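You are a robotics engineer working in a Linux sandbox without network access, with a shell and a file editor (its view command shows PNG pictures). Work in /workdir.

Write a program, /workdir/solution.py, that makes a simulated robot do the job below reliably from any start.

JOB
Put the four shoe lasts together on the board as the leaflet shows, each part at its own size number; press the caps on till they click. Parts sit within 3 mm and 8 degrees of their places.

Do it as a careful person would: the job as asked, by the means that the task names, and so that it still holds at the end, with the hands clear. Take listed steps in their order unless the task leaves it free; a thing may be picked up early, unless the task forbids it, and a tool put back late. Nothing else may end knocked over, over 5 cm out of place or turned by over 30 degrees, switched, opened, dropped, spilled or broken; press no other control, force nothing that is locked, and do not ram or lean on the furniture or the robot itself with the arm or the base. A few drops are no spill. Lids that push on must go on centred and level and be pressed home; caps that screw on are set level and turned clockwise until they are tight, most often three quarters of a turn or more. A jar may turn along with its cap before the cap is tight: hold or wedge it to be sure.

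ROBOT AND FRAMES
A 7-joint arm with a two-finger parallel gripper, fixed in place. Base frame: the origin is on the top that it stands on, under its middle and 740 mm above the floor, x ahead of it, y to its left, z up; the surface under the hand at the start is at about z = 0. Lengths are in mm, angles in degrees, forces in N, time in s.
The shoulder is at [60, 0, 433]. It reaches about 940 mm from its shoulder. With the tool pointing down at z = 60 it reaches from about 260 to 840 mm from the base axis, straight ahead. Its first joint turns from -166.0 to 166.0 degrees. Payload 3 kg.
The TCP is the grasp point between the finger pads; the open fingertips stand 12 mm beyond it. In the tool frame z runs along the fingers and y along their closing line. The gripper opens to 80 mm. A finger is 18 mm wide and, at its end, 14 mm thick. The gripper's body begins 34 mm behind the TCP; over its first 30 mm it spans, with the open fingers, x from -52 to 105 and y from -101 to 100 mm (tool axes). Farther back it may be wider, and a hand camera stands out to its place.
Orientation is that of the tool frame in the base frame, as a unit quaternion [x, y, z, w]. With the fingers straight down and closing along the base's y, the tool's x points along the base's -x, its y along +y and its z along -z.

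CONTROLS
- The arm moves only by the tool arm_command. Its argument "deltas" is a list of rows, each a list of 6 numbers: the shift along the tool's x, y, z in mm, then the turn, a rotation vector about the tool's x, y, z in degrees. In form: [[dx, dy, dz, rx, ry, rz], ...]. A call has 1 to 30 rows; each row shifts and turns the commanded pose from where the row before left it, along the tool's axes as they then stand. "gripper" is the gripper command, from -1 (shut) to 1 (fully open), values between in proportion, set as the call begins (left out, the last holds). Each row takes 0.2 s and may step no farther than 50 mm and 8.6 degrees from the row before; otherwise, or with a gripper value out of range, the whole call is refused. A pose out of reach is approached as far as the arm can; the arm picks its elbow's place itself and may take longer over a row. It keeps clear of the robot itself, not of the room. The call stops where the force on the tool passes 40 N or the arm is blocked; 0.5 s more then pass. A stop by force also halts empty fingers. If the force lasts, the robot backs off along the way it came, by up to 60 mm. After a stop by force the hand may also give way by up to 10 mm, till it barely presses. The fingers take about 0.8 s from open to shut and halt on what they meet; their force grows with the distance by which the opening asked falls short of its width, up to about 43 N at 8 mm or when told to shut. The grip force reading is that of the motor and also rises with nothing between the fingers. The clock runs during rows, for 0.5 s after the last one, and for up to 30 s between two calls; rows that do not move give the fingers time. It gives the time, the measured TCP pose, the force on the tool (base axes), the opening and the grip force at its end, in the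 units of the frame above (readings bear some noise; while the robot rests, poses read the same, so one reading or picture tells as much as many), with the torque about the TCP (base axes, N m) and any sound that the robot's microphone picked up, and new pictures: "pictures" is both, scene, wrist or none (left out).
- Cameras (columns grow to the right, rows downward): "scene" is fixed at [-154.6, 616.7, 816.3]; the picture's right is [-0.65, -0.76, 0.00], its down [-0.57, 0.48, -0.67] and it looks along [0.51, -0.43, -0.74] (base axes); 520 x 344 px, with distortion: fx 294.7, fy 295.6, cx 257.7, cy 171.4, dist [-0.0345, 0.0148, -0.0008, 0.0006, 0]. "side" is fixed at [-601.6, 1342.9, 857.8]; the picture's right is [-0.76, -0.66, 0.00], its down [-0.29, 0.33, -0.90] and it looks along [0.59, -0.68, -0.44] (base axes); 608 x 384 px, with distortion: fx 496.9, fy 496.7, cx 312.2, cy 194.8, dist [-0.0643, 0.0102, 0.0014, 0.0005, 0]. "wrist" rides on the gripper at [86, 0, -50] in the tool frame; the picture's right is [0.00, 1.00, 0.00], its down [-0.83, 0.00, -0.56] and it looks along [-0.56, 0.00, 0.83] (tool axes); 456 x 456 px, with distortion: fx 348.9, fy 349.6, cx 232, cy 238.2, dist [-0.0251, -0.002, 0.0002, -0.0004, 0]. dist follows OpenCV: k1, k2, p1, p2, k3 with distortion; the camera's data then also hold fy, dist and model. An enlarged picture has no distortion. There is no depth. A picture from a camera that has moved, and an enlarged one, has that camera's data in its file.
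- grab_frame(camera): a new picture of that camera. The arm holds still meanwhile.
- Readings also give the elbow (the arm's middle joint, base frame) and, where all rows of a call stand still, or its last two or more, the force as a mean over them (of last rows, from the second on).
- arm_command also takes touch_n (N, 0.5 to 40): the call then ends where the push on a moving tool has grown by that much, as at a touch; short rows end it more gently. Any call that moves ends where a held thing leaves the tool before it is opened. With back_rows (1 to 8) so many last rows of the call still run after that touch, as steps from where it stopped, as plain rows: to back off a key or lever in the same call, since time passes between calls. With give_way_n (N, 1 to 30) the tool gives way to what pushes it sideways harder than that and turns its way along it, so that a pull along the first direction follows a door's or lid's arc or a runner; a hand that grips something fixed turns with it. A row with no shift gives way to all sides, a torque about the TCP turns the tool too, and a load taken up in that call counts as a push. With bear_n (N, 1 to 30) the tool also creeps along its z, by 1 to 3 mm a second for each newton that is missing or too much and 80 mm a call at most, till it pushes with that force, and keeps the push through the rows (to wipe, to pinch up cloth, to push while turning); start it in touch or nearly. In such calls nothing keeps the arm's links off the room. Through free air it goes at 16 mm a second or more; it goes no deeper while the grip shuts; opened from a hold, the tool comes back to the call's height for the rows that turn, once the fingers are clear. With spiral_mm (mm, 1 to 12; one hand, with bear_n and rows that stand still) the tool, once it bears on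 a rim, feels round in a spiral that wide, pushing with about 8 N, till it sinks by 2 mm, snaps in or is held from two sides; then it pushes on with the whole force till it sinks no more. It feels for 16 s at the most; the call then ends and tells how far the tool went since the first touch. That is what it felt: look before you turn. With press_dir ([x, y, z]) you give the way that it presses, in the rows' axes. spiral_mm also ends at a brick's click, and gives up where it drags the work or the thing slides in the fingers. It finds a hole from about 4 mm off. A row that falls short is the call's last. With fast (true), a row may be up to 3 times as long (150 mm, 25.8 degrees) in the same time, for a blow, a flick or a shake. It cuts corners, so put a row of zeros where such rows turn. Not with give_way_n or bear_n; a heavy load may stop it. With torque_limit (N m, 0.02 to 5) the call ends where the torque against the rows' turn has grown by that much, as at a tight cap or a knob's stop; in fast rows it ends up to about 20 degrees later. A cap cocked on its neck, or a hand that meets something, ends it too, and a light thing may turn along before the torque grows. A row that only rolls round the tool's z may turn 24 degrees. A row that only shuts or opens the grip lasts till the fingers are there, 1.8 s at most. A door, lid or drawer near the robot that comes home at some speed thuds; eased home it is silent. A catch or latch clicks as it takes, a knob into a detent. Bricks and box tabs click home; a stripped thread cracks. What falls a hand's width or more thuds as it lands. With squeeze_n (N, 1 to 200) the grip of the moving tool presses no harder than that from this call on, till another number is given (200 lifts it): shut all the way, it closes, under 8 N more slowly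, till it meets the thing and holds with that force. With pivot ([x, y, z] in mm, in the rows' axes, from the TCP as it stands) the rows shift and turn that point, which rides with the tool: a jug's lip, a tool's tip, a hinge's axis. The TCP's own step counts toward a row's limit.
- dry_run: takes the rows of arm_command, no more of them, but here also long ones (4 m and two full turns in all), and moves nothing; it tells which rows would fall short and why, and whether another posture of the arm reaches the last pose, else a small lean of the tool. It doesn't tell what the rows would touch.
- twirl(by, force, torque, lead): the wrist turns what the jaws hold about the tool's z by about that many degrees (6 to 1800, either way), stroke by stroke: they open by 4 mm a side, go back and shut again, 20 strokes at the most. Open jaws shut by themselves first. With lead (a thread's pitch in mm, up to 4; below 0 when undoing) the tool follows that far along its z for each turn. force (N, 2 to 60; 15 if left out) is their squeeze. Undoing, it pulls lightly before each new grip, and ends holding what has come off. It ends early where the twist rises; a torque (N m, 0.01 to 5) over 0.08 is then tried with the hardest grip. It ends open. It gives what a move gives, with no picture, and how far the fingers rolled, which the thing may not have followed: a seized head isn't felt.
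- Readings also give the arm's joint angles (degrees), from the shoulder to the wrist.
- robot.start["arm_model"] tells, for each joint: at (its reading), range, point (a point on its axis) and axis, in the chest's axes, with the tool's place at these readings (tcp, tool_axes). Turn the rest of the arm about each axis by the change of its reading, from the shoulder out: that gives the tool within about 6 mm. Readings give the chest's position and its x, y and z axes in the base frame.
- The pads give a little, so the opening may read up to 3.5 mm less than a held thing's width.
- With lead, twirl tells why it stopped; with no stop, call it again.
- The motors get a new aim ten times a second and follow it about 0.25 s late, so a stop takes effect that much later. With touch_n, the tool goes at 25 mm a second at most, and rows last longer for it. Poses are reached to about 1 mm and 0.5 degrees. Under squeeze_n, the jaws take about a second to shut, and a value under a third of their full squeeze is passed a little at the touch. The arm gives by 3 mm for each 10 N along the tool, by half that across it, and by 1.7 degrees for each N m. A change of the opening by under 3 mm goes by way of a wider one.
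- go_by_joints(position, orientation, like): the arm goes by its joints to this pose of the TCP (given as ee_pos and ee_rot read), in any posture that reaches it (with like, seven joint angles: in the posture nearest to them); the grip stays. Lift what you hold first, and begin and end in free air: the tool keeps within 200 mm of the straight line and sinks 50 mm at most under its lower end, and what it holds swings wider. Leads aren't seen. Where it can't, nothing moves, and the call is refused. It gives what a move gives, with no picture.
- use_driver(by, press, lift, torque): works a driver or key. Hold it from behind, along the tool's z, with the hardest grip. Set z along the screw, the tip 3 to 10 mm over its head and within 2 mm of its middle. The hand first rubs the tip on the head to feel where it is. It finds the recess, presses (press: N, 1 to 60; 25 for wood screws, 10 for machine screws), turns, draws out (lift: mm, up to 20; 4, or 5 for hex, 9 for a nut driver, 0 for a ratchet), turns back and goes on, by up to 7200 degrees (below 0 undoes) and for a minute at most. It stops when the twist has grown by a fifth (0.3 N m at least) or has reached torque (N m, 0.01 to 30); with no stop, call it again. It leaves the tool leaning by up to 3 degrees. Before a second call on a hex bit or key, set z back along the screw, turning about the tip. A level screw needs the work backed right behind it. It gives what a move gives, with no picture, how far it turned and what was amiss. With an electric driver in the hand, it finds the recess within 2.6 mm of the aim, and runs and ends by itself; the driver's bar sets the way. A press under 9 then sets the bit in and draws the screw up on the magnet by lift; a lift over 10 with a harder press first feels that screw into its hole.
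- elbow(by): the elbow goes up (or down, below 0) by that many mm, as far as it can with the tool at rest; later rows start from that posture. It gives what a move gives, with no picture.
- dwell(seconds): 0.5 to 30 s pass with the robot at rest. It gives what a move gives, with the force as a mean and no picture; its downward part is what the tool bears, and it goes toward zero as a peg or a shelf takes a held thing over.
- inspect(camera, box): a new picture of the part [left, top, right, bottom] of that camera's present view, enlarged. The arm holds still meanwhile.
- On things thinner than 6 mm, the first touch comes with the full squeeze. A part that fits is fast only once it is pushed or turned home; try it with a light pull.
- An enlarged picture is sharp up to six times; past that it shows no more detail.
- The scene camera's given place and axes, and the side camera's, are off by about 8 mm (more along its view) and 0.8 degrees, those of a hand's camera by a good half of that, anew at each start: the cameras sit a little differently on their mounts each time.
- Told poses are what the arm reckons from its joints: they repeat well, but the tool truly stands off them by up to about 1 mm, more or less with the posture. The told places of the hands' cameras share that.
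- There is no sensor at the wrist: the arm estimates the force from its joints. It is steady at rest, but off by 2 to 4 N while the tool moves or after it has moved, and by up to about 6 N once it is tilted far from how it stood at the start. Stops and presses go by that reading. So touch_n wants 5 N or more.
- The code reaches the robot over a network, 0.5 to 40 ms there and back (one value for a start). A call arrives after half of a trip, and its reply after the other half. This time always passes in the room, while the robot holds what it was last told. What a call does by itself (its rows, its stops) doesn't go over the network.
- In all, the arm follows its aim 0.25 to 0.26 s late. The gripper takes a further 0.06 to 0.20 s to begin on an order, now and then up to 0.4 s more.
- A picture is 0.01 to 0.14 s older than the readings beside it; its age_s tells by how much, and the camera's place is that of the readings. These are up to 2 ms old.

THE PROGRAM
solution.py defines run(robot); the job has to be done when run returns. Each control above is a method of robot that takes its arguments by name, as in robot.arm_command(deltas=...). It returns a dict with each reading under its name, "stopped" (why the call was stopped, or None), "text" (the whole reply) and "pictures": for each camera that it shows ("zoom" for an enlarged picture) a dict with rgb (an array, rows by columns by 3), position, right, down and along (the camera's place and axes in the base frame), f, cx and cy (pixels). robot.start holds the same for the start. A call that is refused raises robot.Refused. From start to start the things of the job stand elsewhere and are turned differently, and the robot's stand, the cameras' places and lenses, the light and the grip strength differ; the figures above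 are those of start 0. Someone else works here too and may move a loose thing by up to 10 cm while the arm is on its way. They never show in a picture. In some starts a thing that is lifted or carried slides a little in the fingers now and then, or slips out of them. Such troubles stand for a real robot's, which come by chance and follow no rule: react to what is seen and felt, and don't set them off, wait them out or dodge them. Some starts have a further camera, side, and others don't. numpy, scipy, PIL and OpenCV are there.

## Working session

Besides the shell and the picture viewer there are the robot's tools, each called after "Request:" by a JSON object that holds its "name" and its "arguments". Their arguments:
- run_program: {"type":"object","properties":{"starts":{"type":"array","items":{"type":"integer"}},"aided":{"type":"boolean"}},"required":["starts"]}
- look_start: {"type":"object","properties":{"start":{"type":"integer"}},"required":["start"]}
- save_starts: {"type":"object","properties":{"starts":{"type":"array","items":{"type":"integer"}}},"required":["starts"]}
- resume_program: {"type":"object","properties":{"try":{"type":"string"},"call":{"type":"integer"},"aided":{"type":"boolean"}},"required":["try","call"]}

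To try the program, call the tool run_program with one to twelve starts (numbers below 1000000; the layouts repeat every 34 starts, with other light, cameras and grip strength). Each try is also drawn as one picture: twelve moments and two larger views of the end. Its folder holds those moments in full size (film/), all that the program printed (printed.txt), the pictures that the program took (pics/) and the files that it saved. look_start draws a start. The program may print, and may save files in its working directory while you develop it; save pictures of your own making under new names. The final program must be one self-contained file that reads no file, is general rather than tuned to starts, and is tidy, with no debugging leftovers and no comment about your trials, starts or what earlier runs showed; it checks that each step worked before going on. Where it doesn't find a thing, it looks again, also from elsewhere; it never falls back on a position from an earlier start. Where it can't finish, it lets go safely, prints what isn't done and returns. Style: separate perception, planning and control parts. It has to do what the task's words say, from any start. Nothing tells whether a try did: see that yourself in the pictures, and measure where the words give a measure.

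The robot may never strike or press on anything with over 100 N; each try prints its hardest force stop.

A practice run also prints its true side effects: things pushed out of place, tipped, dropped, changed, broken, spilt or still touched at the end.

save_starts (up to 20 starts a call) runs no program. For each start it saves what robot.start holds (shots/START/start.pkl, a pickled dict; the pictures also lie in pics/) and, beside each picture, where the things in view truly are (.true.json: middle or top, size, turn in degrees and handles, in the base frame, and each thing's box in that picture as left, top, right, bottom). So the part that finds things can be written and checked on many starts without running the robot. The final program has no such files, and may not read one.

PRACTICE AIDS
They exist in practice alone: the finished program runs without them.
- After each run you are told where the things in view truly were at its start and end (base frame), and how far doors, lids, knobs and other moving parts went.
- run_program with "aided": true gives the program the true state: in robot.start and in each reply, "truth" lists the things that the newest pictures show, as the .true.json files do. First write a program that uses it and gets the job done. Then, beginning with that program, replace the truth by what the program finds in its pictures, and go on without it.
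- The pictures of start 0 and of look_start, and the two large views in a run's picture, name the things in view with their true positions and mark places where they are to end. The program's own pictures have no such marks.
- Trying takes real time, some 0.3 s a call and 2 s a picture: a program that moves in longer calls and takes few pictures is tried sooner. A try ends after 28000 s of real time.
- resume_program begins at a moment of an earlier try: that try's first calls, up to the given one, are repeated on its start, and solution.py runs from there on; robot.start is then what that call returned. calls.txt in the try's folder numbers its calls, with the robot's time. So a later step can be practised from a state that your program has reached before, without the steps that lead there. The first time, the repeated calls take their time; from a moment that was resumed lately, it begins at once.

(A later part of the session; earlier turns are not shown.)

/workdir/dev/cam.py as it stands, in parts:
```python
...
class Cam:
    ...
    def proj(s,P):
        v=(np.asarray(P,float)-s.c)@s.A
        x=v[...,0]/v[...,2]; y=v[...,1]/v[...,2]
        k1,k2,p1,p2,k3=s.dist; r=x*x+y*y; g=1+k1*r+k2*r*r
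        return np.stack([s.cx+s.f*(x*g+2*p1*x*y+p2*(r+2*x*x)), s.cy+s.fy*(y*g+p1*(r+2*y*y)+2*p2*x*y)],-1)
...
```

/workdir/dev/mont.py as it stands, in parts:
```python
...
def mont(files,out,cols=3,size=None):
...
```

```bash
cd /workdir; cat dev/fitshape.py; cat dev/fitshape2.py; cat dev/t2.py; cat shots/0/pics/000_scene.true.json | head -c 3000
```

```text
import sys; sys.path.insert(0,'dev')
from cam import *
from scipy.optimize import least_squares
from scipy.interpolate import PchipInterpolator as PC
from scipy import ndimage as ndi
corr=np.array([1.241,0.377,10.675,0.273,-0.322,0.077])
TW=np.array([0,0.01,.03,.06,.1,.15,.2,.25,.3,.35,.4,.45,.5,.55,.6,.65,.7,.75,.8,.85,.9,.94,.97,.99,1])
W=np.array([.1,.243,.421,.559,.654,.722,.752,.766,.774,.782,.797,.829,.871,.914,.949,.979,.991,.978,.939,.877,.762,.616,.454,.266,.1])
C=np.array([0,0,0,0,0,0,0,0,0,0,0,0,0,-.07,-.3,-.66,-1.1,-1.75,-2.5,-3.38,-4.3,-5.28,-6.1,-6.6,-6.8])
def surf(kind,size,th,hh,nn,mm,bb):
    L=size*20/3; Wd=50.1+1.5*(size-21)
    t=np.r_[0,.005,.01,.02,.03,.045,.06,.08,np.arange(.1,.401,.025)] if kind=='heel' else np.r_[np.arange(.4,.901,.02),.92,.94,.955,.97,.98,.99,.995,1]
    w=PC(TW,W)(t)*Wd/2; c=PC(TW,C)(t); h=PC(th,hh)(t); b=PC(th,bb)(t)
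    n=np.interp(t,[t[0],t[-1]],nn)[:,None]; m=np.interp(t,[t[0],t[-1]],mm)[:,None]
    a=np.linspace(0,np.pi,41); ca,sa=np.cos(a),np.sin(a)
    r=(np.abs(ca)**3+np.abs(sa)**3)**(1/3); u=ca/r; v=np.abs(sa/r)   # evenly spread
    # radial solve of |y|^n+z^m=1
    k=np.ones((len(t),len(a)))
    for _ in range(8):
        f=np.abs(k*u)**n+(k*v)**m-1; df=(n*np.abs(k*u)**n+m*(k*v)**m)/k; k=k-f/df
    V=np.stack([np.broadcast_to(((t-.4)*L)[:,None],k.shape),c[:,None]+w[:,None]*k*u,b[:,None]+(h-b)[:,None]*k*v],-1)
    return V
def edges(V):
    du=np.gradient(V,axis=0); dv=np.gradient(V,axis=1); N=np.cross(dv,du); N/=np.linalg.norm(N,axis=-1,keepdims=True)
    P1=[V[:,:-1],V[:-1]];P2=[V[:,1:],V[1:]];N1=[N[:,:-1],N[:-1]];N2=[N[:,1:],N[1:]]
    for sl,nrm in [((slice(None),0),[0,0,-1]),((slice(None),-1),[0,0,-1]),((0,slice(None)),[-1,0,0]),((-1,slice(None)),[1,0,0])]:
        P1.append(V[sl]);P2.append(V[sl]);N1.append(N[sl]);N2.append(np.broadcast_to(nrm,N[sl].shape))
    for i,s in((0,-1),(-1,1)):
        q=V[i,0]+np.linspace(.05,.95,12)[:,None]*(V[i,-1]-V[i,0]); P1.append(q);P2.append(q);N1.append(np.broadcast_to([s,0,0],q.shape));N2.append(np.broadcast_to([0,0,-1],q.shape))
    return [np.vstack([x.reshape(-1,3) for x in X]) for X in(P1,P2,N1,N2)]
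def pose(x):
    return Rot.from_euler('z',x[2],degrees=True).as_matrix(),np.array([x[0],x[1],x[3]])
def contour(E,cam,R,t,idx=None):
    P1,P2,N1,N2=E if idx is None else [e[idx] for e in E]
    c=R.T@(cam.c-t); s1=((P1-c)*N1).sum(1); s2=((P2-c)*N2).sum(1)
    if idx is None:
        idx=np.where(s1*s2<0)[0]; P1,P2,N1,N2,s1,s2=[e[idx] for e in(P1,P2,N1,N2,s1,s2)]
    a=(s1/(s1-s2))[:,None]
    return idx,(P1+a*(P2-P1))@R.T+t,(N1+a*(N2-N1))@R.T
def mask(V,cam,R,t):
    uv=cam.proj(V@R.T+t); m=np.zeros(cam.rgb.shape[:2],np.uint8)
    for i in range(len(V)-1):
        cv2.fillConvexPoly(m,np.round(cv2.convexHull(uv[i:i+2].reshape(-1,2).astype(np.float32))*16).astype(np.int32),1,shift=4)
    return m
def measure(cam,uv,n,rng):
    s=np.arange(-rng-4,rng+4.01,.5); Q=(uv[:,None]+s[None,:,None]*n[:,None]).astype(np.float32)
    c=cv2.remap(cam.rgb.astype(np.float32),Q[...,0],Q[...,1],cv2.INTER_LINEAR,borderValue=(np.nan,)*3)
    g=(c[...,1]-np.maximum(c[...,0],c[...,2]))/(c[...,1]+15); g=np.clip(g,0,.3)
    g=ndi.uniform_filter1d(g,3,axis=1)
    d=np.nan_to_num(g[:,4:-12]-g[:,12:-4],nan=-1); k=d.argmax(1); i=np.arange(len(k)); ok=d[i,k]>.12
    w=c[i[:,None],k[:,None]+np.arange(17)]
    a=w[:,:4].mean(1);b=w[:,-4:].mean(1); al=((w[:,3:-3]-b[:,None])*(a-b)[:,None]).sum(2)/(((a-b)**2).sum(1)[:,None]+1e-6)
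    off=s[k+8]+(np.clip(al,-.2,1.2).sum(1)-5.5)*.5
    ok&=np.isfinite(off)&(np.linalg.norm(a-b,axis=1)>20)
    return off,ok
def run(kind,size,x0,th,hh,cams,show):
    nh=len(th)
    x=np.r_[x0,0,hh,3,3,3,3]
    def model(x): return surf(kind,size,th,x[4:4+nh],x[4+nh:6+nh],x[6+nh:8+nh],np.zeros(nh))
    for rng in [25,15,8,5,3,3,2]:
        V=model(x);E=edges(V);R,t=pose(x);obs=[]
        for cam in cams:
            idx,P,N=contour(E,cam,R,t); N/=np.linalg.norm(N,axis=1)[:,None]
            uv=cam.proj(P); n=cam.proj(P+N*.1)-uv; n/=np.linalg.norm(n,axis=1)[:,None]
            m=mask(V,cam,R,t); o=np.round(uv+2.5*n).astype(int); ins=(o>4).all(1)&(o<451).all(1); o=np.clip(o,0,455)
            ok=ins&(m[o[:,1],o[:,0]]==0)
            Pl=(P-t)@R
            if kind=='heel': ok&=~((Pl[:,0]>-11)&(abs(Pl[:,1])<9)); ok&=~((abs(Pl[:,0]+.24*size*20/3)<12)&(Pl[:,2]>45))
            off,k=measure(cam,uv,n,rng); ok&=k
            obs.append((idx[ok],(uv+off[:,None]*n)[ok],n[ok]))
        def res(x):
            E=edges(model(x));R,t=pose(x)
            return np.concatenate([((cam.proj(contour(E,cam,R,t,i)[1])-m)*n).sum(1)*200/cam.f for cam,(i,m,n) in zip(cams,obs)]+[np.diff(x[4:4+nh],2)*.02])
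        sol=least_squares(res,x,loss='soft_l1',f_scale=max(.15,rng/20),max_nfev=6,x_scale='jac');x=sol.x
        print(kind,np.round(x,2),len(sol.fun),np.round(np.median(abs(sol.fun)),3))
    ims=[];V=model(x);E=edges(V);R,t=pose(x)
    for cam,(i,m,n) in zip(cams,obs):
        im=(cam.rgb[...,::-1].astype(float)*1.5).clip(0,255).astype(np.uint8).copy()
        uv=cam.proj(contour(E,cam,R,t,i)[1]); r=((m-uv)*n).sum(1)
        for a,nn,rr in zip(uv,n,r):
            b=a+nn*rr*10; cv2.line(im,tuple(np.round(a).astype(int)),tuple(np.round(b).astype(int)),(0,0,255) if rr>0 else (255,128,0),1)
        ims.append(im)
    from mont import mont; mont(ims[::2][:8],show,4)
    return x
if __name__=='__main__':
    L=pickle.load(open('runs/006_start0/ex3.pkl','rb'))
    np.set_printoptions(suppress=True,linewidth=200)
    xf=run('fore',21,[294,288.5,85],np.array([.4,.45,.5,.55,.6,.65,.7,.75,.8,.85,.9,.94,.97,.99,1]),[51,47,43,39,35,32,29,27,25,23,20,17,14,10,5],[Cam(l['pic'],corr) for l in L if l['tag']=='fore'],'pics/a.png')
    xh=run('heel',23,[85-30.7*np.cos(np.radians(58)),460-30.7*np.sin(np.radians(58)),238],np.array([0,.01,.03,.06,.1,.15,.2,.25,.3,.35,.4]),[30,40,48,52,54,55,55,55,55,55,54],[Cam(l['pic'],corr) for l in L if l['tag']=='heel'],'pics/b.png')
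    pickle.dump((xf,xh),open('dev/shape0.pkl','wb'))
from fitshape import *
import fitshape as F
import warnings; warnings.simplefilter('ignore')
def run2(kind,size,x0,th,cams,show,nb):
    nh=len(th); W0=F.W.copy()
    x=np.r_[x0,np.zeros(nb)+.5,0,0,0,0,np.zeros(3*len(cams))]; k0=len(x0)+nb+4
    c0=[c.c.copy() for c in cams]
    def model(x):
        bb=np.zeros(nh)
        if nb: bb[-nb:]=x[len(x0):len(x0)+nb]
        F.W[:]=W0
        if kind=='heel': F.W[:3]+=x[k0-4:k0-1]
        else: F.W[-3:]+=x[k0-4:k0-1]
        F.W*=1+x[k0-1]
        for j,c in enumerate(cams): c.c=c0[j]+x[k0+3*j:k0+3*j+3]
        return surf(kind,size,th,x[4:4+nh],x[4+nh:6+nh],x[6+nh:8+nh],bb)
    for rng in [6,4,3,3,2,2]:
        V=model(x);E=edges(V);R,t=pose(x);obs=[]
        for cam in cams:
            idx,P,N=contour(E,cam,R,t); N/=np.linalg.norm(N,axis=1)[:,None]
            uv=cam.proj(P); n=cam.proj(P+N*.1)-uv; n/=np.linalg.norm(n,axis=1)[:,None]
            m=mask(V,cam,R,t); o=np.round(uv+2.5*n).astype(int); ins=(o>4).all(1)&(o<451).all(1); o=np.clip(o,0,455)
            ok=ins&(m[o[:,1],o[:,0]]==0)
            Pl=(P-t)@R
            if kind=='heel': ok&=~((Pl[:,0]>-11)&(abs(Pl[:,1])<9)); ok&=~((abs(Pl[:,0]+.24*size*20/3)<12)&(Pl[:,2]>45))
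            off,k=measure(cam,uv,n,rng); ok&=k
            obs.append((idx[ok],(uv+off[:,None]*n)[ok],n[ok]))
        def res(x):
            E=edges(model(x));R,t=pose(x)
            return np.nan_to_num(np.concatenate([((cam.proj(contour(E,cam,R,t,i)[1])-m)*n).sum(1)*200/cam.f for cam,(i,m,n) in zip(cams,obs)]+[np.diff(np.diff(x[4:4+nh])/np.diff(th))*.0005,x[k0:]*.3,x[k0-4:k0-1]*2,x[len(x0):len(x0)+nb]*.01]))
        sol=least_squares(res,x,loss='soft_l1',f_scale=.1,max_nfev=8,x_scale='jac');x=sol.x
    print(kind,np.round(x[:4],2),'\nh',np.round(x[4:4+nh],2),'\nexp',np.round(x[4+nh:8+nh],2),'\nb',np.round(x[len(x0):len(x0)+nb],2),'\nw',np.round(x[k0-4:k0],3),len(sol.fun),np.round(np.median(abs(sol.fun)),3),'\n',np.round(x[k0:].reshape(-1,3).T,2))
    ims=[];V=model(x);E=edges(V);R,t=pose(x)
    for cam,(i,m,n) in zip(cams,obs):
        im=(cam.rgb[...,::-1].astype(float)*1.5).clip(0,255).astype(np.uint8).copy()
        uv=cam.proj(contour(E,cam,R,t,i)[1]); r=((m-uv)*n).sum(1)
        for a,nn,rr in zip(uv,n,r):
            b=a+nn*rr*10; cv2.line(im,tuple(np.round(a).astype(int)),tuple(np.round(b).astype(int)),(0,0,255) if rr>0 else (255,128,0),1)
        ims.append(im)
    from mont import mont; mont(ims[::2][:8],show,4)
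    F.W[:]=W0
    return x,cams,R,t
L=pickle.load(open('runs/006_start0/ex3.pkl','rb'))
np.set_printoptions(suppress=True,linewidth=200)
xf,xh=pickle.load(open('dev/shape0.pkl','rb')); xh[4]=35; xf[-4:]=2.8;xh[-4:]=2.8
a=run2('fore',21,xf,np.array([.4,.45,.5,.55,.6,.65,.7,.75,.8,.85,.9,.94,.97,.99,1]),[Cam(l['pic'],corr) for l in L if l['tag']=='fore'],'pics/a.png',9)
b=run2('heel',23,xh,np.array([0,.01,.03,.06,.1,.15,.2,.25,.3,.35,.4]),[Cam(l['pic'],corr) for l in L if l['tag']=='heel'],'pics/b.png',0)
pickle.dump((a,b),open('dev/shape1.pkl','wb'))
cv2.imwrite('pics/c.png',np.vstack([cv2.imread('pics/a.png'),cv2.imread('pics/b.png')]))
import sys; sys.path.insert(0,'dev')
from cam import *
from scipy.interpolate import CubicSpline
from scipy.optimize import least_squares
from scipy import ndimage as ndi
L=pickle.load(open('runs/005_start0/ex2.pkl','rb'))
B=[l for l in L if l['tag'] in('board','bz','peg')]
cams=[Cam(l['pic']) for l in B]
# initial outlines from ortho of view 0
o=cams[0].ortho(190.,470,-130.,290,12.,0.5).astype(float).mean(2)
seeds=[(305,140),(310,330),(313,522),(316,714)]
bh=cv2.morphologyEx(o,cv2.MORPH_BLACKHAT,np.ones((11,11)))
m=(bh>14).astype(np.uint8)
n,lab=cv2.connectedComponents(1-m,connectivity=4)
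curves=[]
for r,c in seeds:
    reg=ndi.binary_fill_holes(lab==lab[r,c]); reg=ndi.binary_dilation(reg,iterations=2)
    reg=ndi.gaussian_filter(reg.astype(float),3)>0.5
    ct=max(cv2.findContours(reg.astype(np.uint8),0,1)[0],key=len)[:,0,:].astype(float)
    P=np.c_[190+ct[:,1]*.5,-130+ct[:,0]*.5]; P=ndi.gaussian_filter1d(P,4,axis=0,mode='wrap')
    s=np.r_[0,np.cumsum(np.linalg.norm(np.diff(np.r_[P,P[:1]],axis=0),axis=1))]
    t=np.linspace(0,s[-1],160,endpoint=False)
    curves.append(np.c_[np.interp(t,s[:-1],P[:,0]),np.interp(t,s[:-1],P[:,1])]); print(s[-1],P.min(0),P.max(0))
curves[3]=(curves[2]-[365,128])*[21/23,50/53]+[365-1,128+95.5]
def normals(C):
    T=np.roll(C,-1,0)-np.roll(C,1,0); T=ndi.gaussian_filter1d(T,1,axis=0,mode='wrap'); T/=np.linalg.norm(T,axis=1)[:,None]; return T,np.c_[-T[:,1],T[:,0]]
x=np.r_[np.zeros(6),12,0,0]
for c in cams: c.cx0,c.cy0=c.cx,c.cy
for it,rng in enumerate([4,3,2,1.5,1.5,1.5]):
    P=np.vstack(curves); T=np.vstack([normals(c)[0] for c in curves]); N=np.vstack([normals(c)[1] for c in curves])
    obs=[]
    for c in cams:
        c.set(x[:6]); s=np.arange(-rng-2.5,rng+2.51,0.1)
        Q=P[:,None]+s[None,:,None]*N[:,None]; uv=c.proj(np.dstack([Q,np.full(Q.shape[:2],x[6])]))
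        g=c.rgb.astype(np.float32)[...,0]
        v=ndi.map_coordinates(g,[uv[...,1],uv[...,0]],order=3,cval=np.nan)
        v=ndi.gaussian_filter1d(v,3,axis=1)
        d=np.minimum(v[:,:-50],v[:,50:])-v[:,25:-25]
        d2=(v[:,:-50]+v[:,50:])/2-v[:,25:-25]
        d=np.nan_to_num(d,nan=-9);k=np.nan_to_num(d2,nan=-9).argmax(1); ok=(d[np.arange(len(k)),k]>12)&(k>0)&(k<d.shape[1]-1)&(uv.min((1,2))>2)&(uv.max((1,2))<453)
        obs.append((np.where(ok)[0],uv[np.arange(len(k)),k+25][ok]))
    def offs(x):
        out=np.full((len(cams),len(P)),np.nan)
        for j,(c,(i,uv)) in enumerate(zip(cams,obs)):
            c.cx=c.cx0+x[7]; c.cy=c.cy0+x[8]
            out[j,i]=((c.set(x[:6]).plane(uv,x[6])[:,:2]-P[i])*N[i]).sum(1)
        return out
    def res(x):
        o=offs(x); r=o-np.nanmean(o,0); return r[np.isfinite(r)]
    sol=least_squares(res,x,loss='soft_l1',f_scale=0.2); x=sol.x
    o=offs(x); mu=np.nan_to_num(np.nanmean(o,0)); print(np.round(x,3),np.std(res(x)),len(sol.fun))
    P=P+mu[:,None]*N; curves=[P[i*160:(i+1)*160] for i in range(4)]
for j,l in enumerate(B):
    r=o[j]-mu; ok=np.isfinite(r); sh=np.linalg.lstsq(N[ok],r[ok],rcond=None)[0]
    print(l['tag'],ok.sum(),np.round(sh,2),np.round(np.std(r[ok]-N[ok]@sh),3),l['q'])
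pickle.dump((x,curves),open('dev/board0.pkl','wb'))
for c in curves: print(c.min(0),c.max(0),c.max(0)-c.min(0))
{"time_s": 0.0, "things": [{"name": "heel block", "centre": [416.0, -269.0, 30.0], "size": [40.0, 56.0, 60.0], "yaw": -24.0, "tilt": 0, "foot_top_z": [0.0, 60.0], "box": [321, 113, 337, 127]}, {"name": "last forepart", "centre": [297.0, 326.0, 25.0], "size": [50.0, 93.0, 51.0], "yaw": 175.0, "tilt": 0, "foot_top_z": [0.0, 51.0], "box": [220, 201, 247, 225]}, {"name": "heel block", "centre": [85.0, 460.0, 32.0], "size": [42.0, 61.0, 63.0], "yaw": -32.0, "tilt": 0, "foot_top_z": [0.0, 63.0], "box": [229, 281, 254, 302]}, {"name": "last forepart", "centre": [404.0, -376.0, 27.0], "size": [53.0, 101.0, 54.0], "yaw": 5.0, "tilt": 0, "foot_top_z": [0.0, 54.0], "box": [337, 109, 355, 123]}, {"name": "heel block", "centre": [301.0, -373.0, 33.0], "size": [45.0, 66.0, 66.0], "yaw": 92.0, "tilt": 0, "foot_top_z": [0.0, 66.0], "box": [355, 117, 374, 133]}, {"name": "last forepart", "centre": [492.0, 475.0, 28.0], "size": [56.0, 109.0, 56.0], "yaw": 70.0, "tilt": 0, "foot_top_z": [0.0, 56.0], "box": [155, 188, 173, 215]}, {"name": "heel block", "centre": [469.0, 338.0, 35.0], "size": [47.0, 72.0, 69.0], "yaw": -80.0, "tilt": 0, "foot_top_z": [0.0, 69.0], "box": [192, 171, 214, 195]}, {"name": "last forepart", "centre": [280.0, -186.0, 30.0], "size": [59.0, 117.0, 59.0], "yaw": 102.0, "tilt": 0, "foot_top_z": [0.0, 59.0], "box": [327, 140, 356, 160]}, {"name": "size cap", "centre": [323.0, 552.0, 6.0], "size": [20.0, 20.0, 11.0], "yaw": -30.0, "tilt": 0, "foot_top_z": [0.0, 11.0], "box": [164, 247, 171, 255]}, {"name": "size cap", "centre": [603.0, -262.0, 6.0], "size": [20.0, 20.0, 11.0], "yaw": 25.0, "tilt": 0, "foot_top_z": [0.0, 11.0]}, {"name": "size cap", "centre": [337.0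, -262.0, 6.0], "size": [20.0, 20.0, 11.0], "yaw": 104.0, "tilt": 0, "foot_top_z": [0.0, 11.0], "box": [339, 132, 344, 137]}, {"name": "size cap", "centre": [72.0, 278.0, 6.0], "size": [20.0, 20.0, 11.0], "yaw": 44.0, "tilt": 0, "foot_top_z": [0.0, 11.0], "box": [289, 253, 297, 262]}]}
```

View /workdir/start0/pics/000_scene.png

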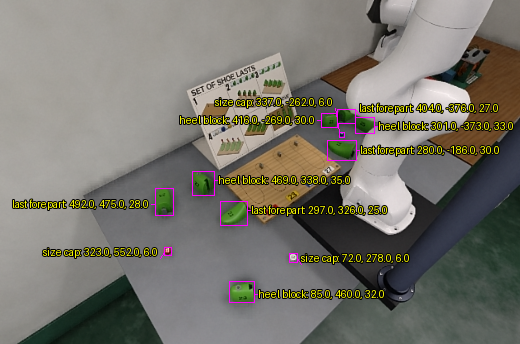

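```bash
cd /workdir; cat dev/mont.py; python3 - <<'E'
import pickle,sys,cv2,numpy as np
sys.path.insert(0,'dev')
from mont import mont
L=pickle.load(open('runs/006_start0/ex3.pkl','rb'))
print([(i,l['tag']) for i,l in enumerate(L)])
g=lambda i:L[i]['pic']['rgb'][...,::-1]
mont([g(i) for i in (10,12,14,16,18,20,22,27)],'pics/a.png',4)
mont([g(i) for i in (28,31,34,37,45,46,48,50)],'pics/b.png',4)
E
```

```text
import sys, cv2, numpy as np
def mont(files,out,cols=3,size=None):
    ims=[cv2.imread(f) if isinstance(f,str) else f for f in files]
    h,w=ims[0].shape[:2]
    if size: w,h=size,int(size*h/w)
    ims=[cv2.resize(i,(w,h),interpolation=cv2.INTER_CUBIC if i.shape[1]<w else cv2.INTER_AREA) for i in ims]
    for f,i in zip(files,ims):
        if isinstance(f,str): cv2.putText(i,f.split('/')[-1][:-4],(3,14),0,0.5,(0,255,255),1)
    while len(ims)%cols: ims.append(np.zeros_like(ims[0]))
    cv2.imwrite(out,np.vstack([np.hstack(ims[i:i+cols]) for i in range(0,len(ims),cols)]))
if __name__=='__main__':
    mont(sys.argv[3:],sys.argv[1],int(sys.argv[2]))
[(0, 'pegz'), (1, 'pegz'), (2, 'pegz'), (3, 'pegz'), (4, 'pegz'), (5, 'pegz'), (6, 'pegz'), (7, 'pegz'), (8, 'pegz'), (9, 'pegz'), (10, 'fore'), (11, 'fore'), (12, 'fore'), (13, 'fore'), (14, 'fore'), (15, 'fore'), (16, 'fore'), (17, 'fore'), (18, 'fore'), (19, 'fore'), (20, 'fore'), (21, 'fore'), (22, 'fore'), (23, 'fore'), (24, 'fore'), (25, 'fore'), (26, 'fore'), (27, 'fore'), (28, 'heel'), (29, 'heel'), (30, 'heel'), (31, 'heel'), (32, 'heel'), (33, 'heel'), (34, 'heel'), (35, 'heel'), (36, 'heel'), (37, 'heel'), (38, 'heel'), (39, 'heel'), (40, 'heel'), (41, 'heel'), (42, 'heel'), (43, 'heel'), (44, 'heel'), (45, 'heel'), (46, 'heeltop'), (47, 'pre'), (48, 'pre'), (49, 'held'), (50, 'held'), (51, 'under'), (52, 'underz'),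 (53, 'underz'), (54, 'underz')]
```

View /workdir/pics/a.png

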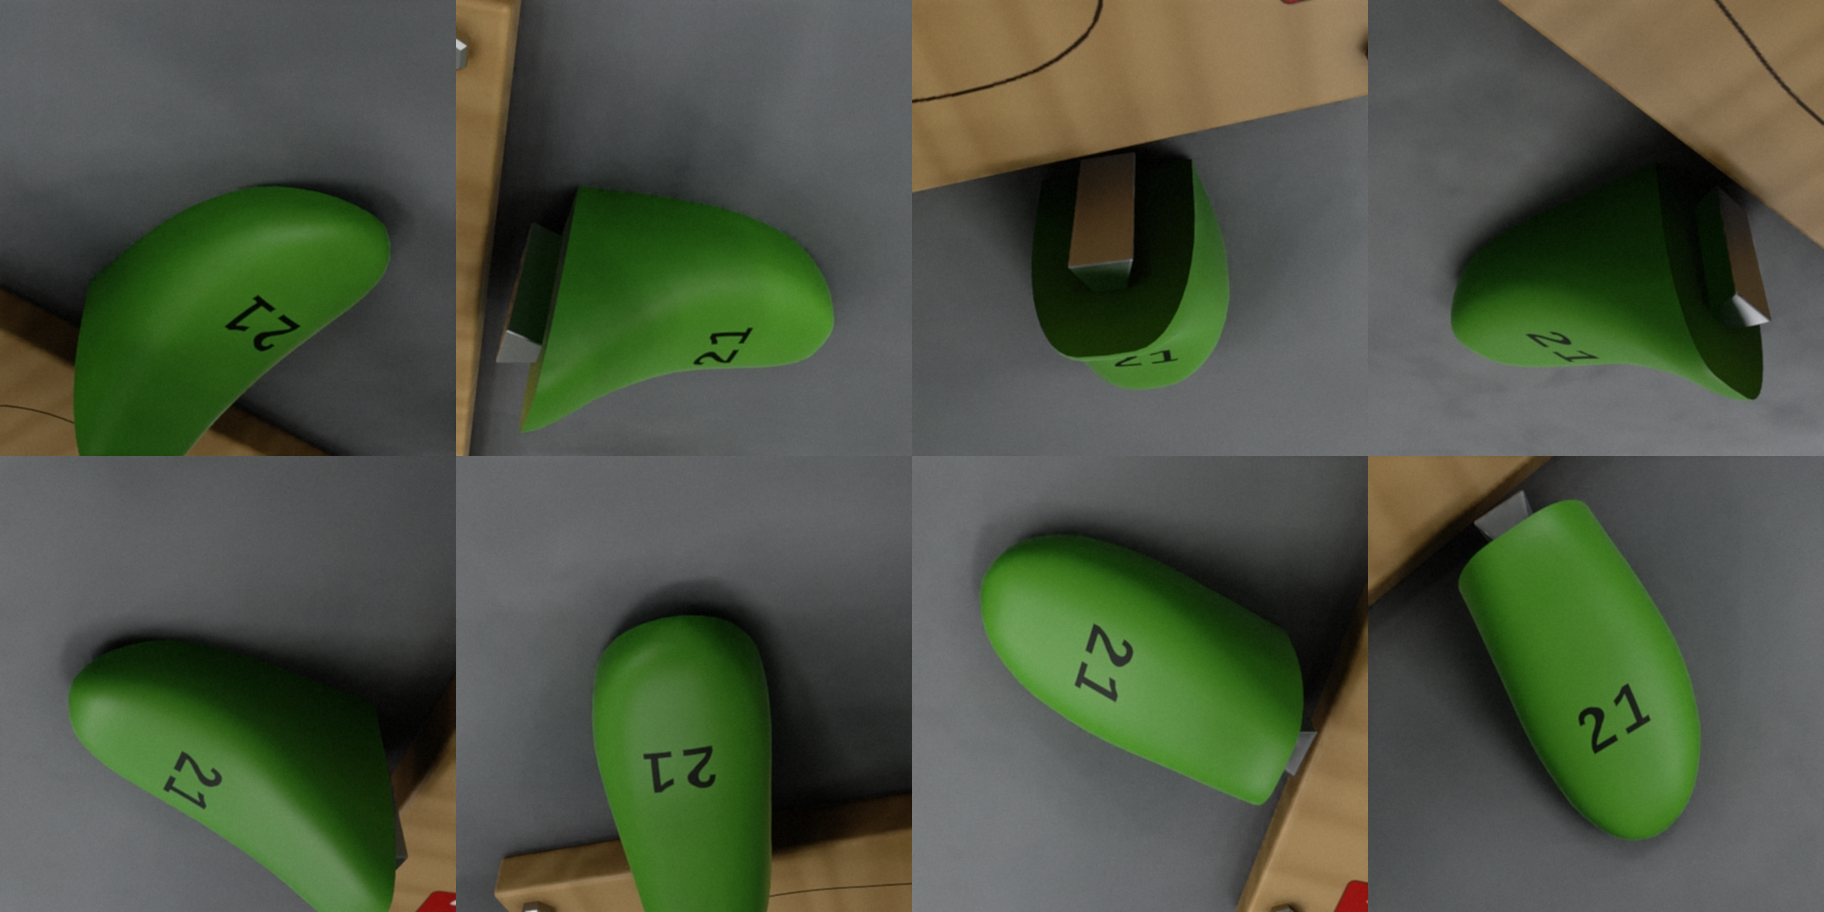

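View /workdir/pics/b.png

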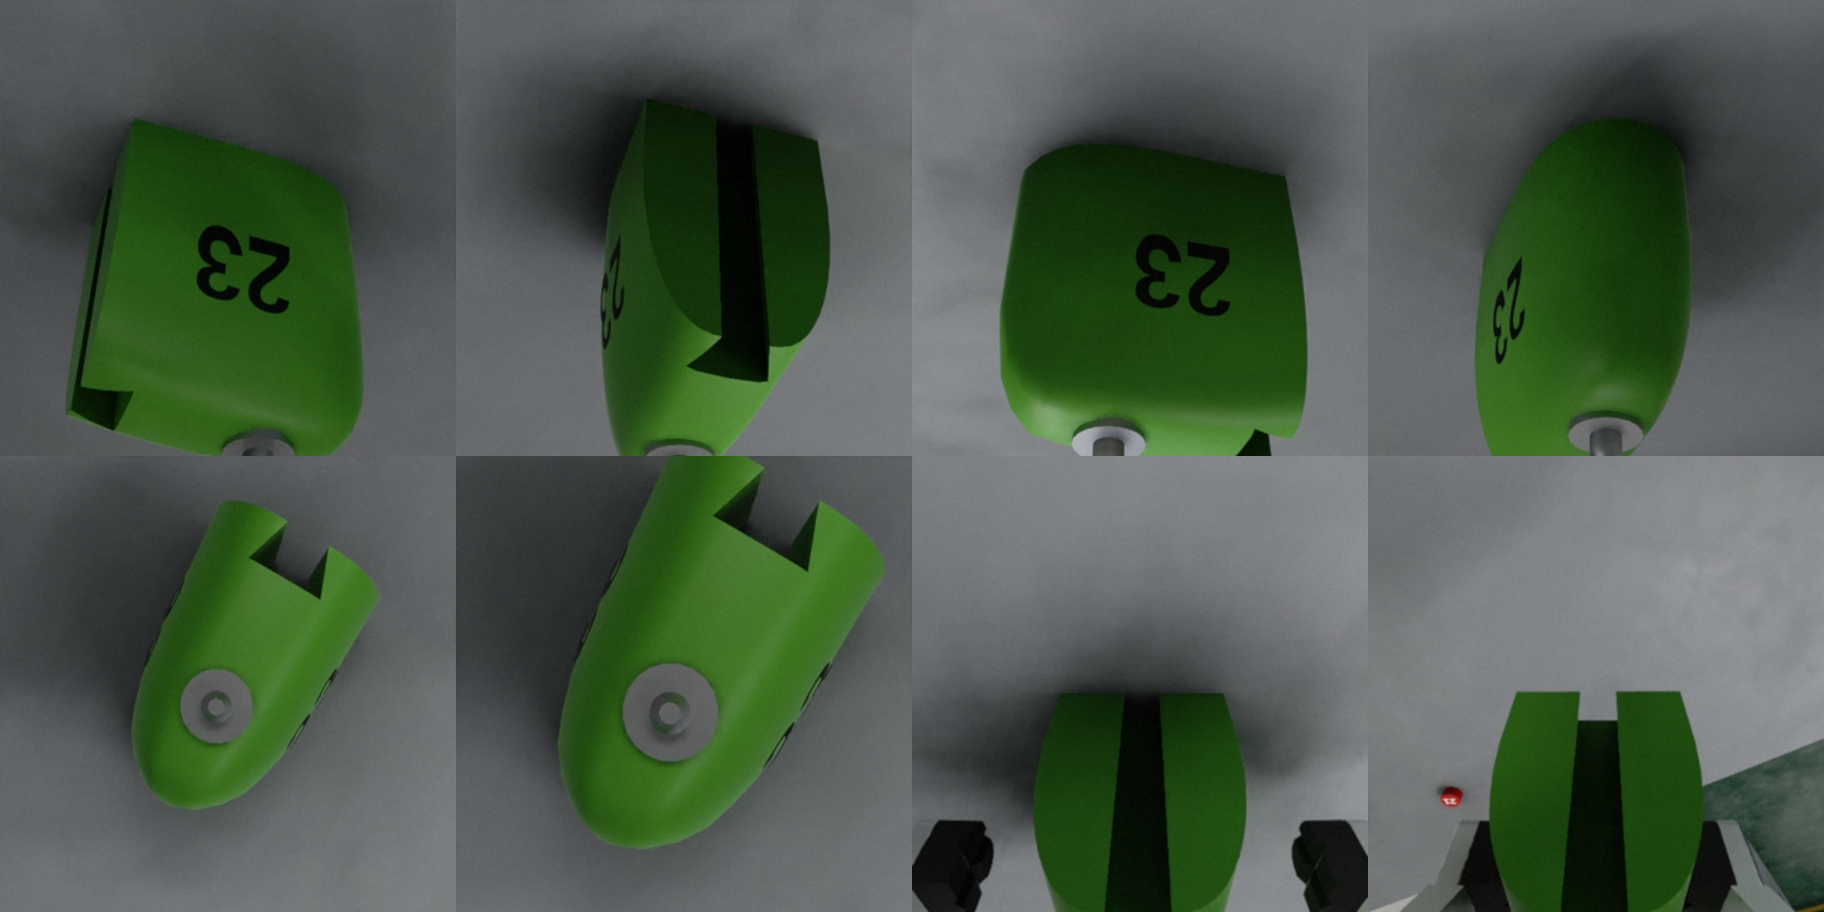

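```bash
cd /workdir; cat > dev/t5.py <<'E'
import sys; sys.path.insert(0,'dev')
from cam import *
from mont import mont
a,b=pickle.load(open('dev/shape1.pkl','rb'))
def plane(cam,R,t,o,u,v,ur,vr,res=.1):
    U,V=np.meshgrid(np.arange(*ur,res),np.arange(vr[1],vr[0],-res))
    P=(np.array(o)+U[...,None]*np.array(u)+V[...,None]*np.array(v))@R.T+t
    uv=cam.proj(P).astype(np.float32); im=cv2.remap(cam.rgb[...,::-1].copy(),uv[...,0],uv[...,1],cv2.INTER_CUBIC)
    im=(255*(im/255.)**.6).astype(np.uint8)
    for k in range(int(np.ceil(ur[0]/5)*5),ur[1],5):
        x=int((k-ur[0])/res); cv2.line(im,(x,0),(x,8),(0,255,255),1); cv2.putText(im,str(k),(x-6,20),0,.35,(0,255,255)); im[::10,x]=(0,0,255)
    for k in range(int(np.ceil(vr[0]/5)*5)+5,vr[1],5):
        y=int((vr[1]-k)/res); cv2.putText(im,str(k),(2,y+4),0,.35,(0,255,255)); im[y,::10]=(0,0,255)
    return im
x,cams,R,t=a
print([np.round(R.T@(c.c-t)) for c in cams], t)
mont([plane(cams[i],R,t,[-9,0,0],[0,1,0],[0,0,1],(-20,20),(-5,45)) for i in (3,4,5,6)]+[plane(cams[i],R,t,[0,0,0],[0,1,0],[0,0,1],(-20,20),(-5,45)) for i in (3,4,5,6)],'pics/a.png',4)
E
python3 dev/t5.py
```

```text
[array([143., 121., 124.]), array([ 68., 159., 125.]), array([-15., 153., 125.]), array([-85., 107., 124.]), array([-122.,   32.,  124.]), array([-116.,  -52.,  125.]), array([ -70., -121.,  124.]), array([   6., -158.,  124.]), array([  90., -153.,  125.]), array([ 160., -106.,  124.]), array([196., -31., 124.]), array([112., -15., 219.]), array([ 62., -73., 219.]), array([-13., -57., 220.]), array([-38.,  16., 219.]), array([ 13.,  73., 219.]), array([ 88.,  57., 219.]), array([ 40.,  -0., 234.])] [293.66959873 288.97537303   0.50965059]
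```

View /workdir/pics/a.png

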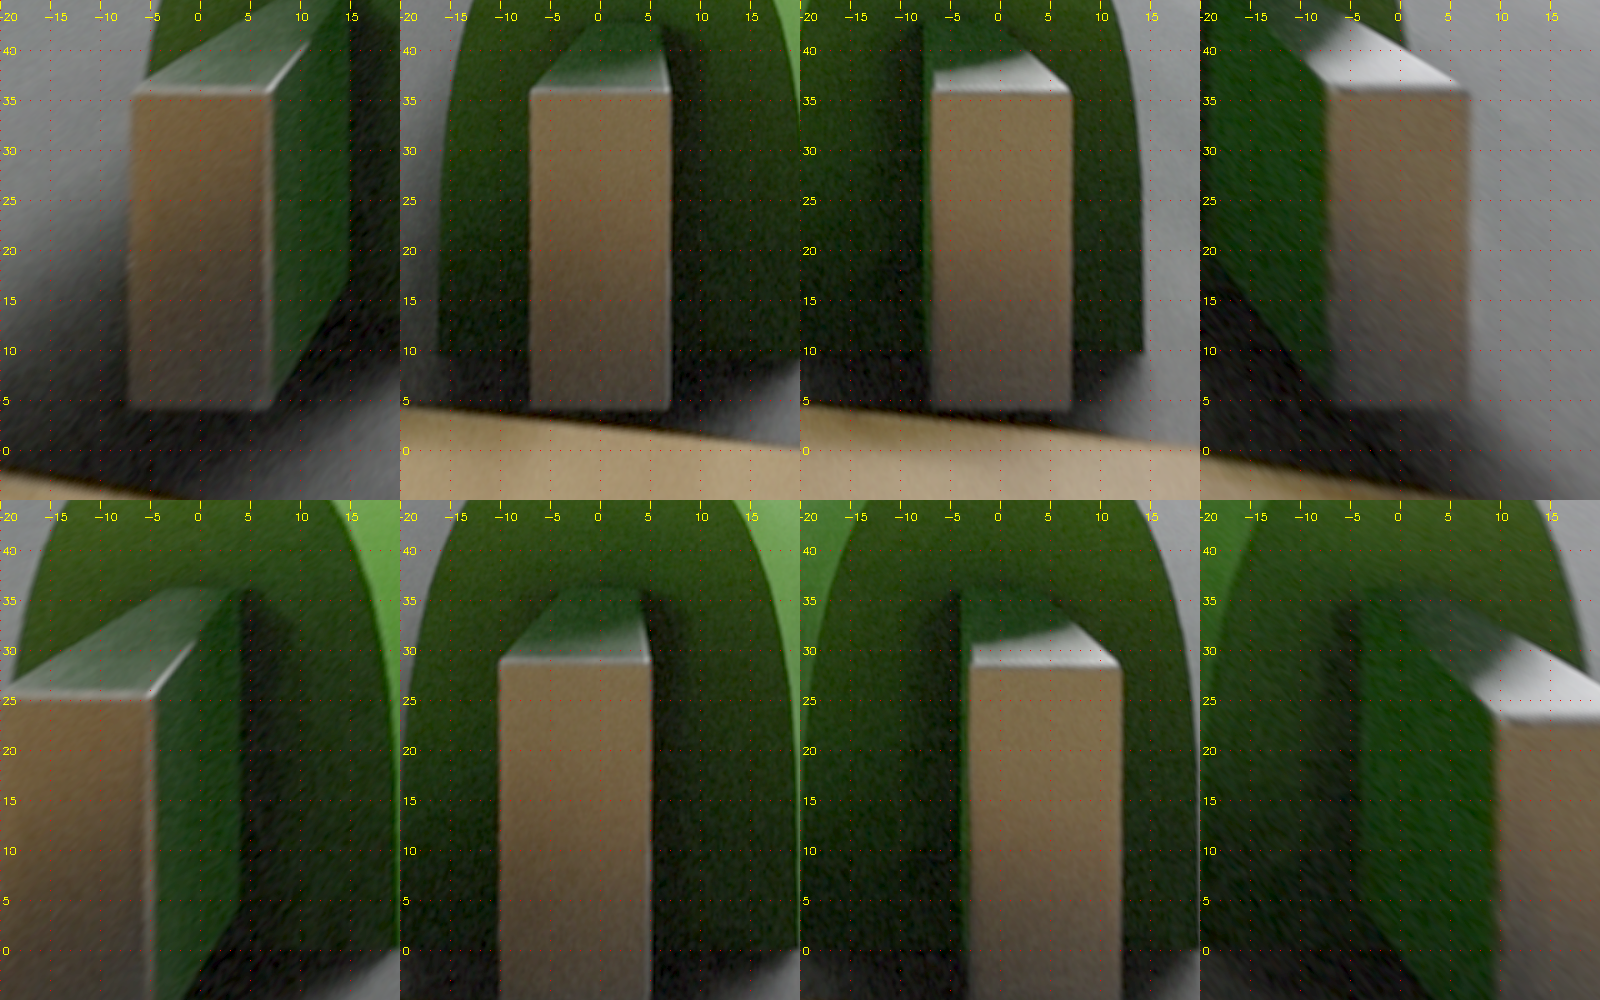

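```bash
cd /workdir; cat >> dev/t5.py <<'E'
x,cams,R,t=b
print([np.round(R.T@(c.c-t)) for c in cams], t)
ims=[]
for z in (55.5,56.5,57.5):
    ims+=[plane(cams[i],R,t,[-36.8,0,z],[1,0,0],[0,1,0],(-15,15),(-15,15)) for i in (11,12,13,14,15,17)]
mont(ims,'pics/a.png',6)
ims=[]
for i in range(11,17):
    c=R.T@(cams[i].c-t)-[-36.8,0,0]; c[2]=0; c/=np.linalg.norm(c)
    ims.append(plane(cams[i],R,t,[-36.8,0,0],[-c[1],c[0],0],[0,0,1],(-15,15),(45,75)))
mont(ims,'pics/b.png',6)
cv2.imwrite('pics/c.png',np.vstack([cv2.imread('pics/a.png'),cv2.imread('pics/b.png')]))
E
python3 dev/t5.py
```

```text
[array([143., 121., 124.]), array([ 68., 159., 125.]), array([-15., 153., 125.]), array([-85., 107., 124.]), array([-122.,   32.,  124.]), array([-116.,  -52.,  125.]), array([ -70., -121.,  124.]), array([   6., -158.,  124.]), array([  90., -153.,  125.]), array([ 160., -106.,  124.]), array([196., -31., 124.]), array([112., -15., 219.]), array([ 62., -73., 219.]), array([-13., -57., 220.]), array([-38.,  16., 219.]), array([ 13.,  73., 219.]), array([ 88.,  57., 219.]), array([ 40.,  -0., 234.])] [293.66959873 288.97537303   0.50965059]
[array([  20., -154.,  131.]), array([  90., -108.,  131.]), array([128., -33., 131.]), array([123.,  51., 131.]), array([ 77., 120., 131.]), array([  2., 159., 132.]), array([-82., 153., 132.]), array([-152.,  107.,  131.]), array([-189.,   32.,  131.]), array([-184.,  -52.,  130.]), array([-138., -122.,  131.]), array([-82., -58., 227.]), array([-106.,   15.,  226.]), array([-54.,  72., 227.]), array([ 20.,  57., 226.]), array([ 45., -16., 226.]), array([ -7., -73., 226.]), array([-33.,  -2., 240.])] [6.87708510e+01 4.34246623e+02 6.15494326e-02]
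```

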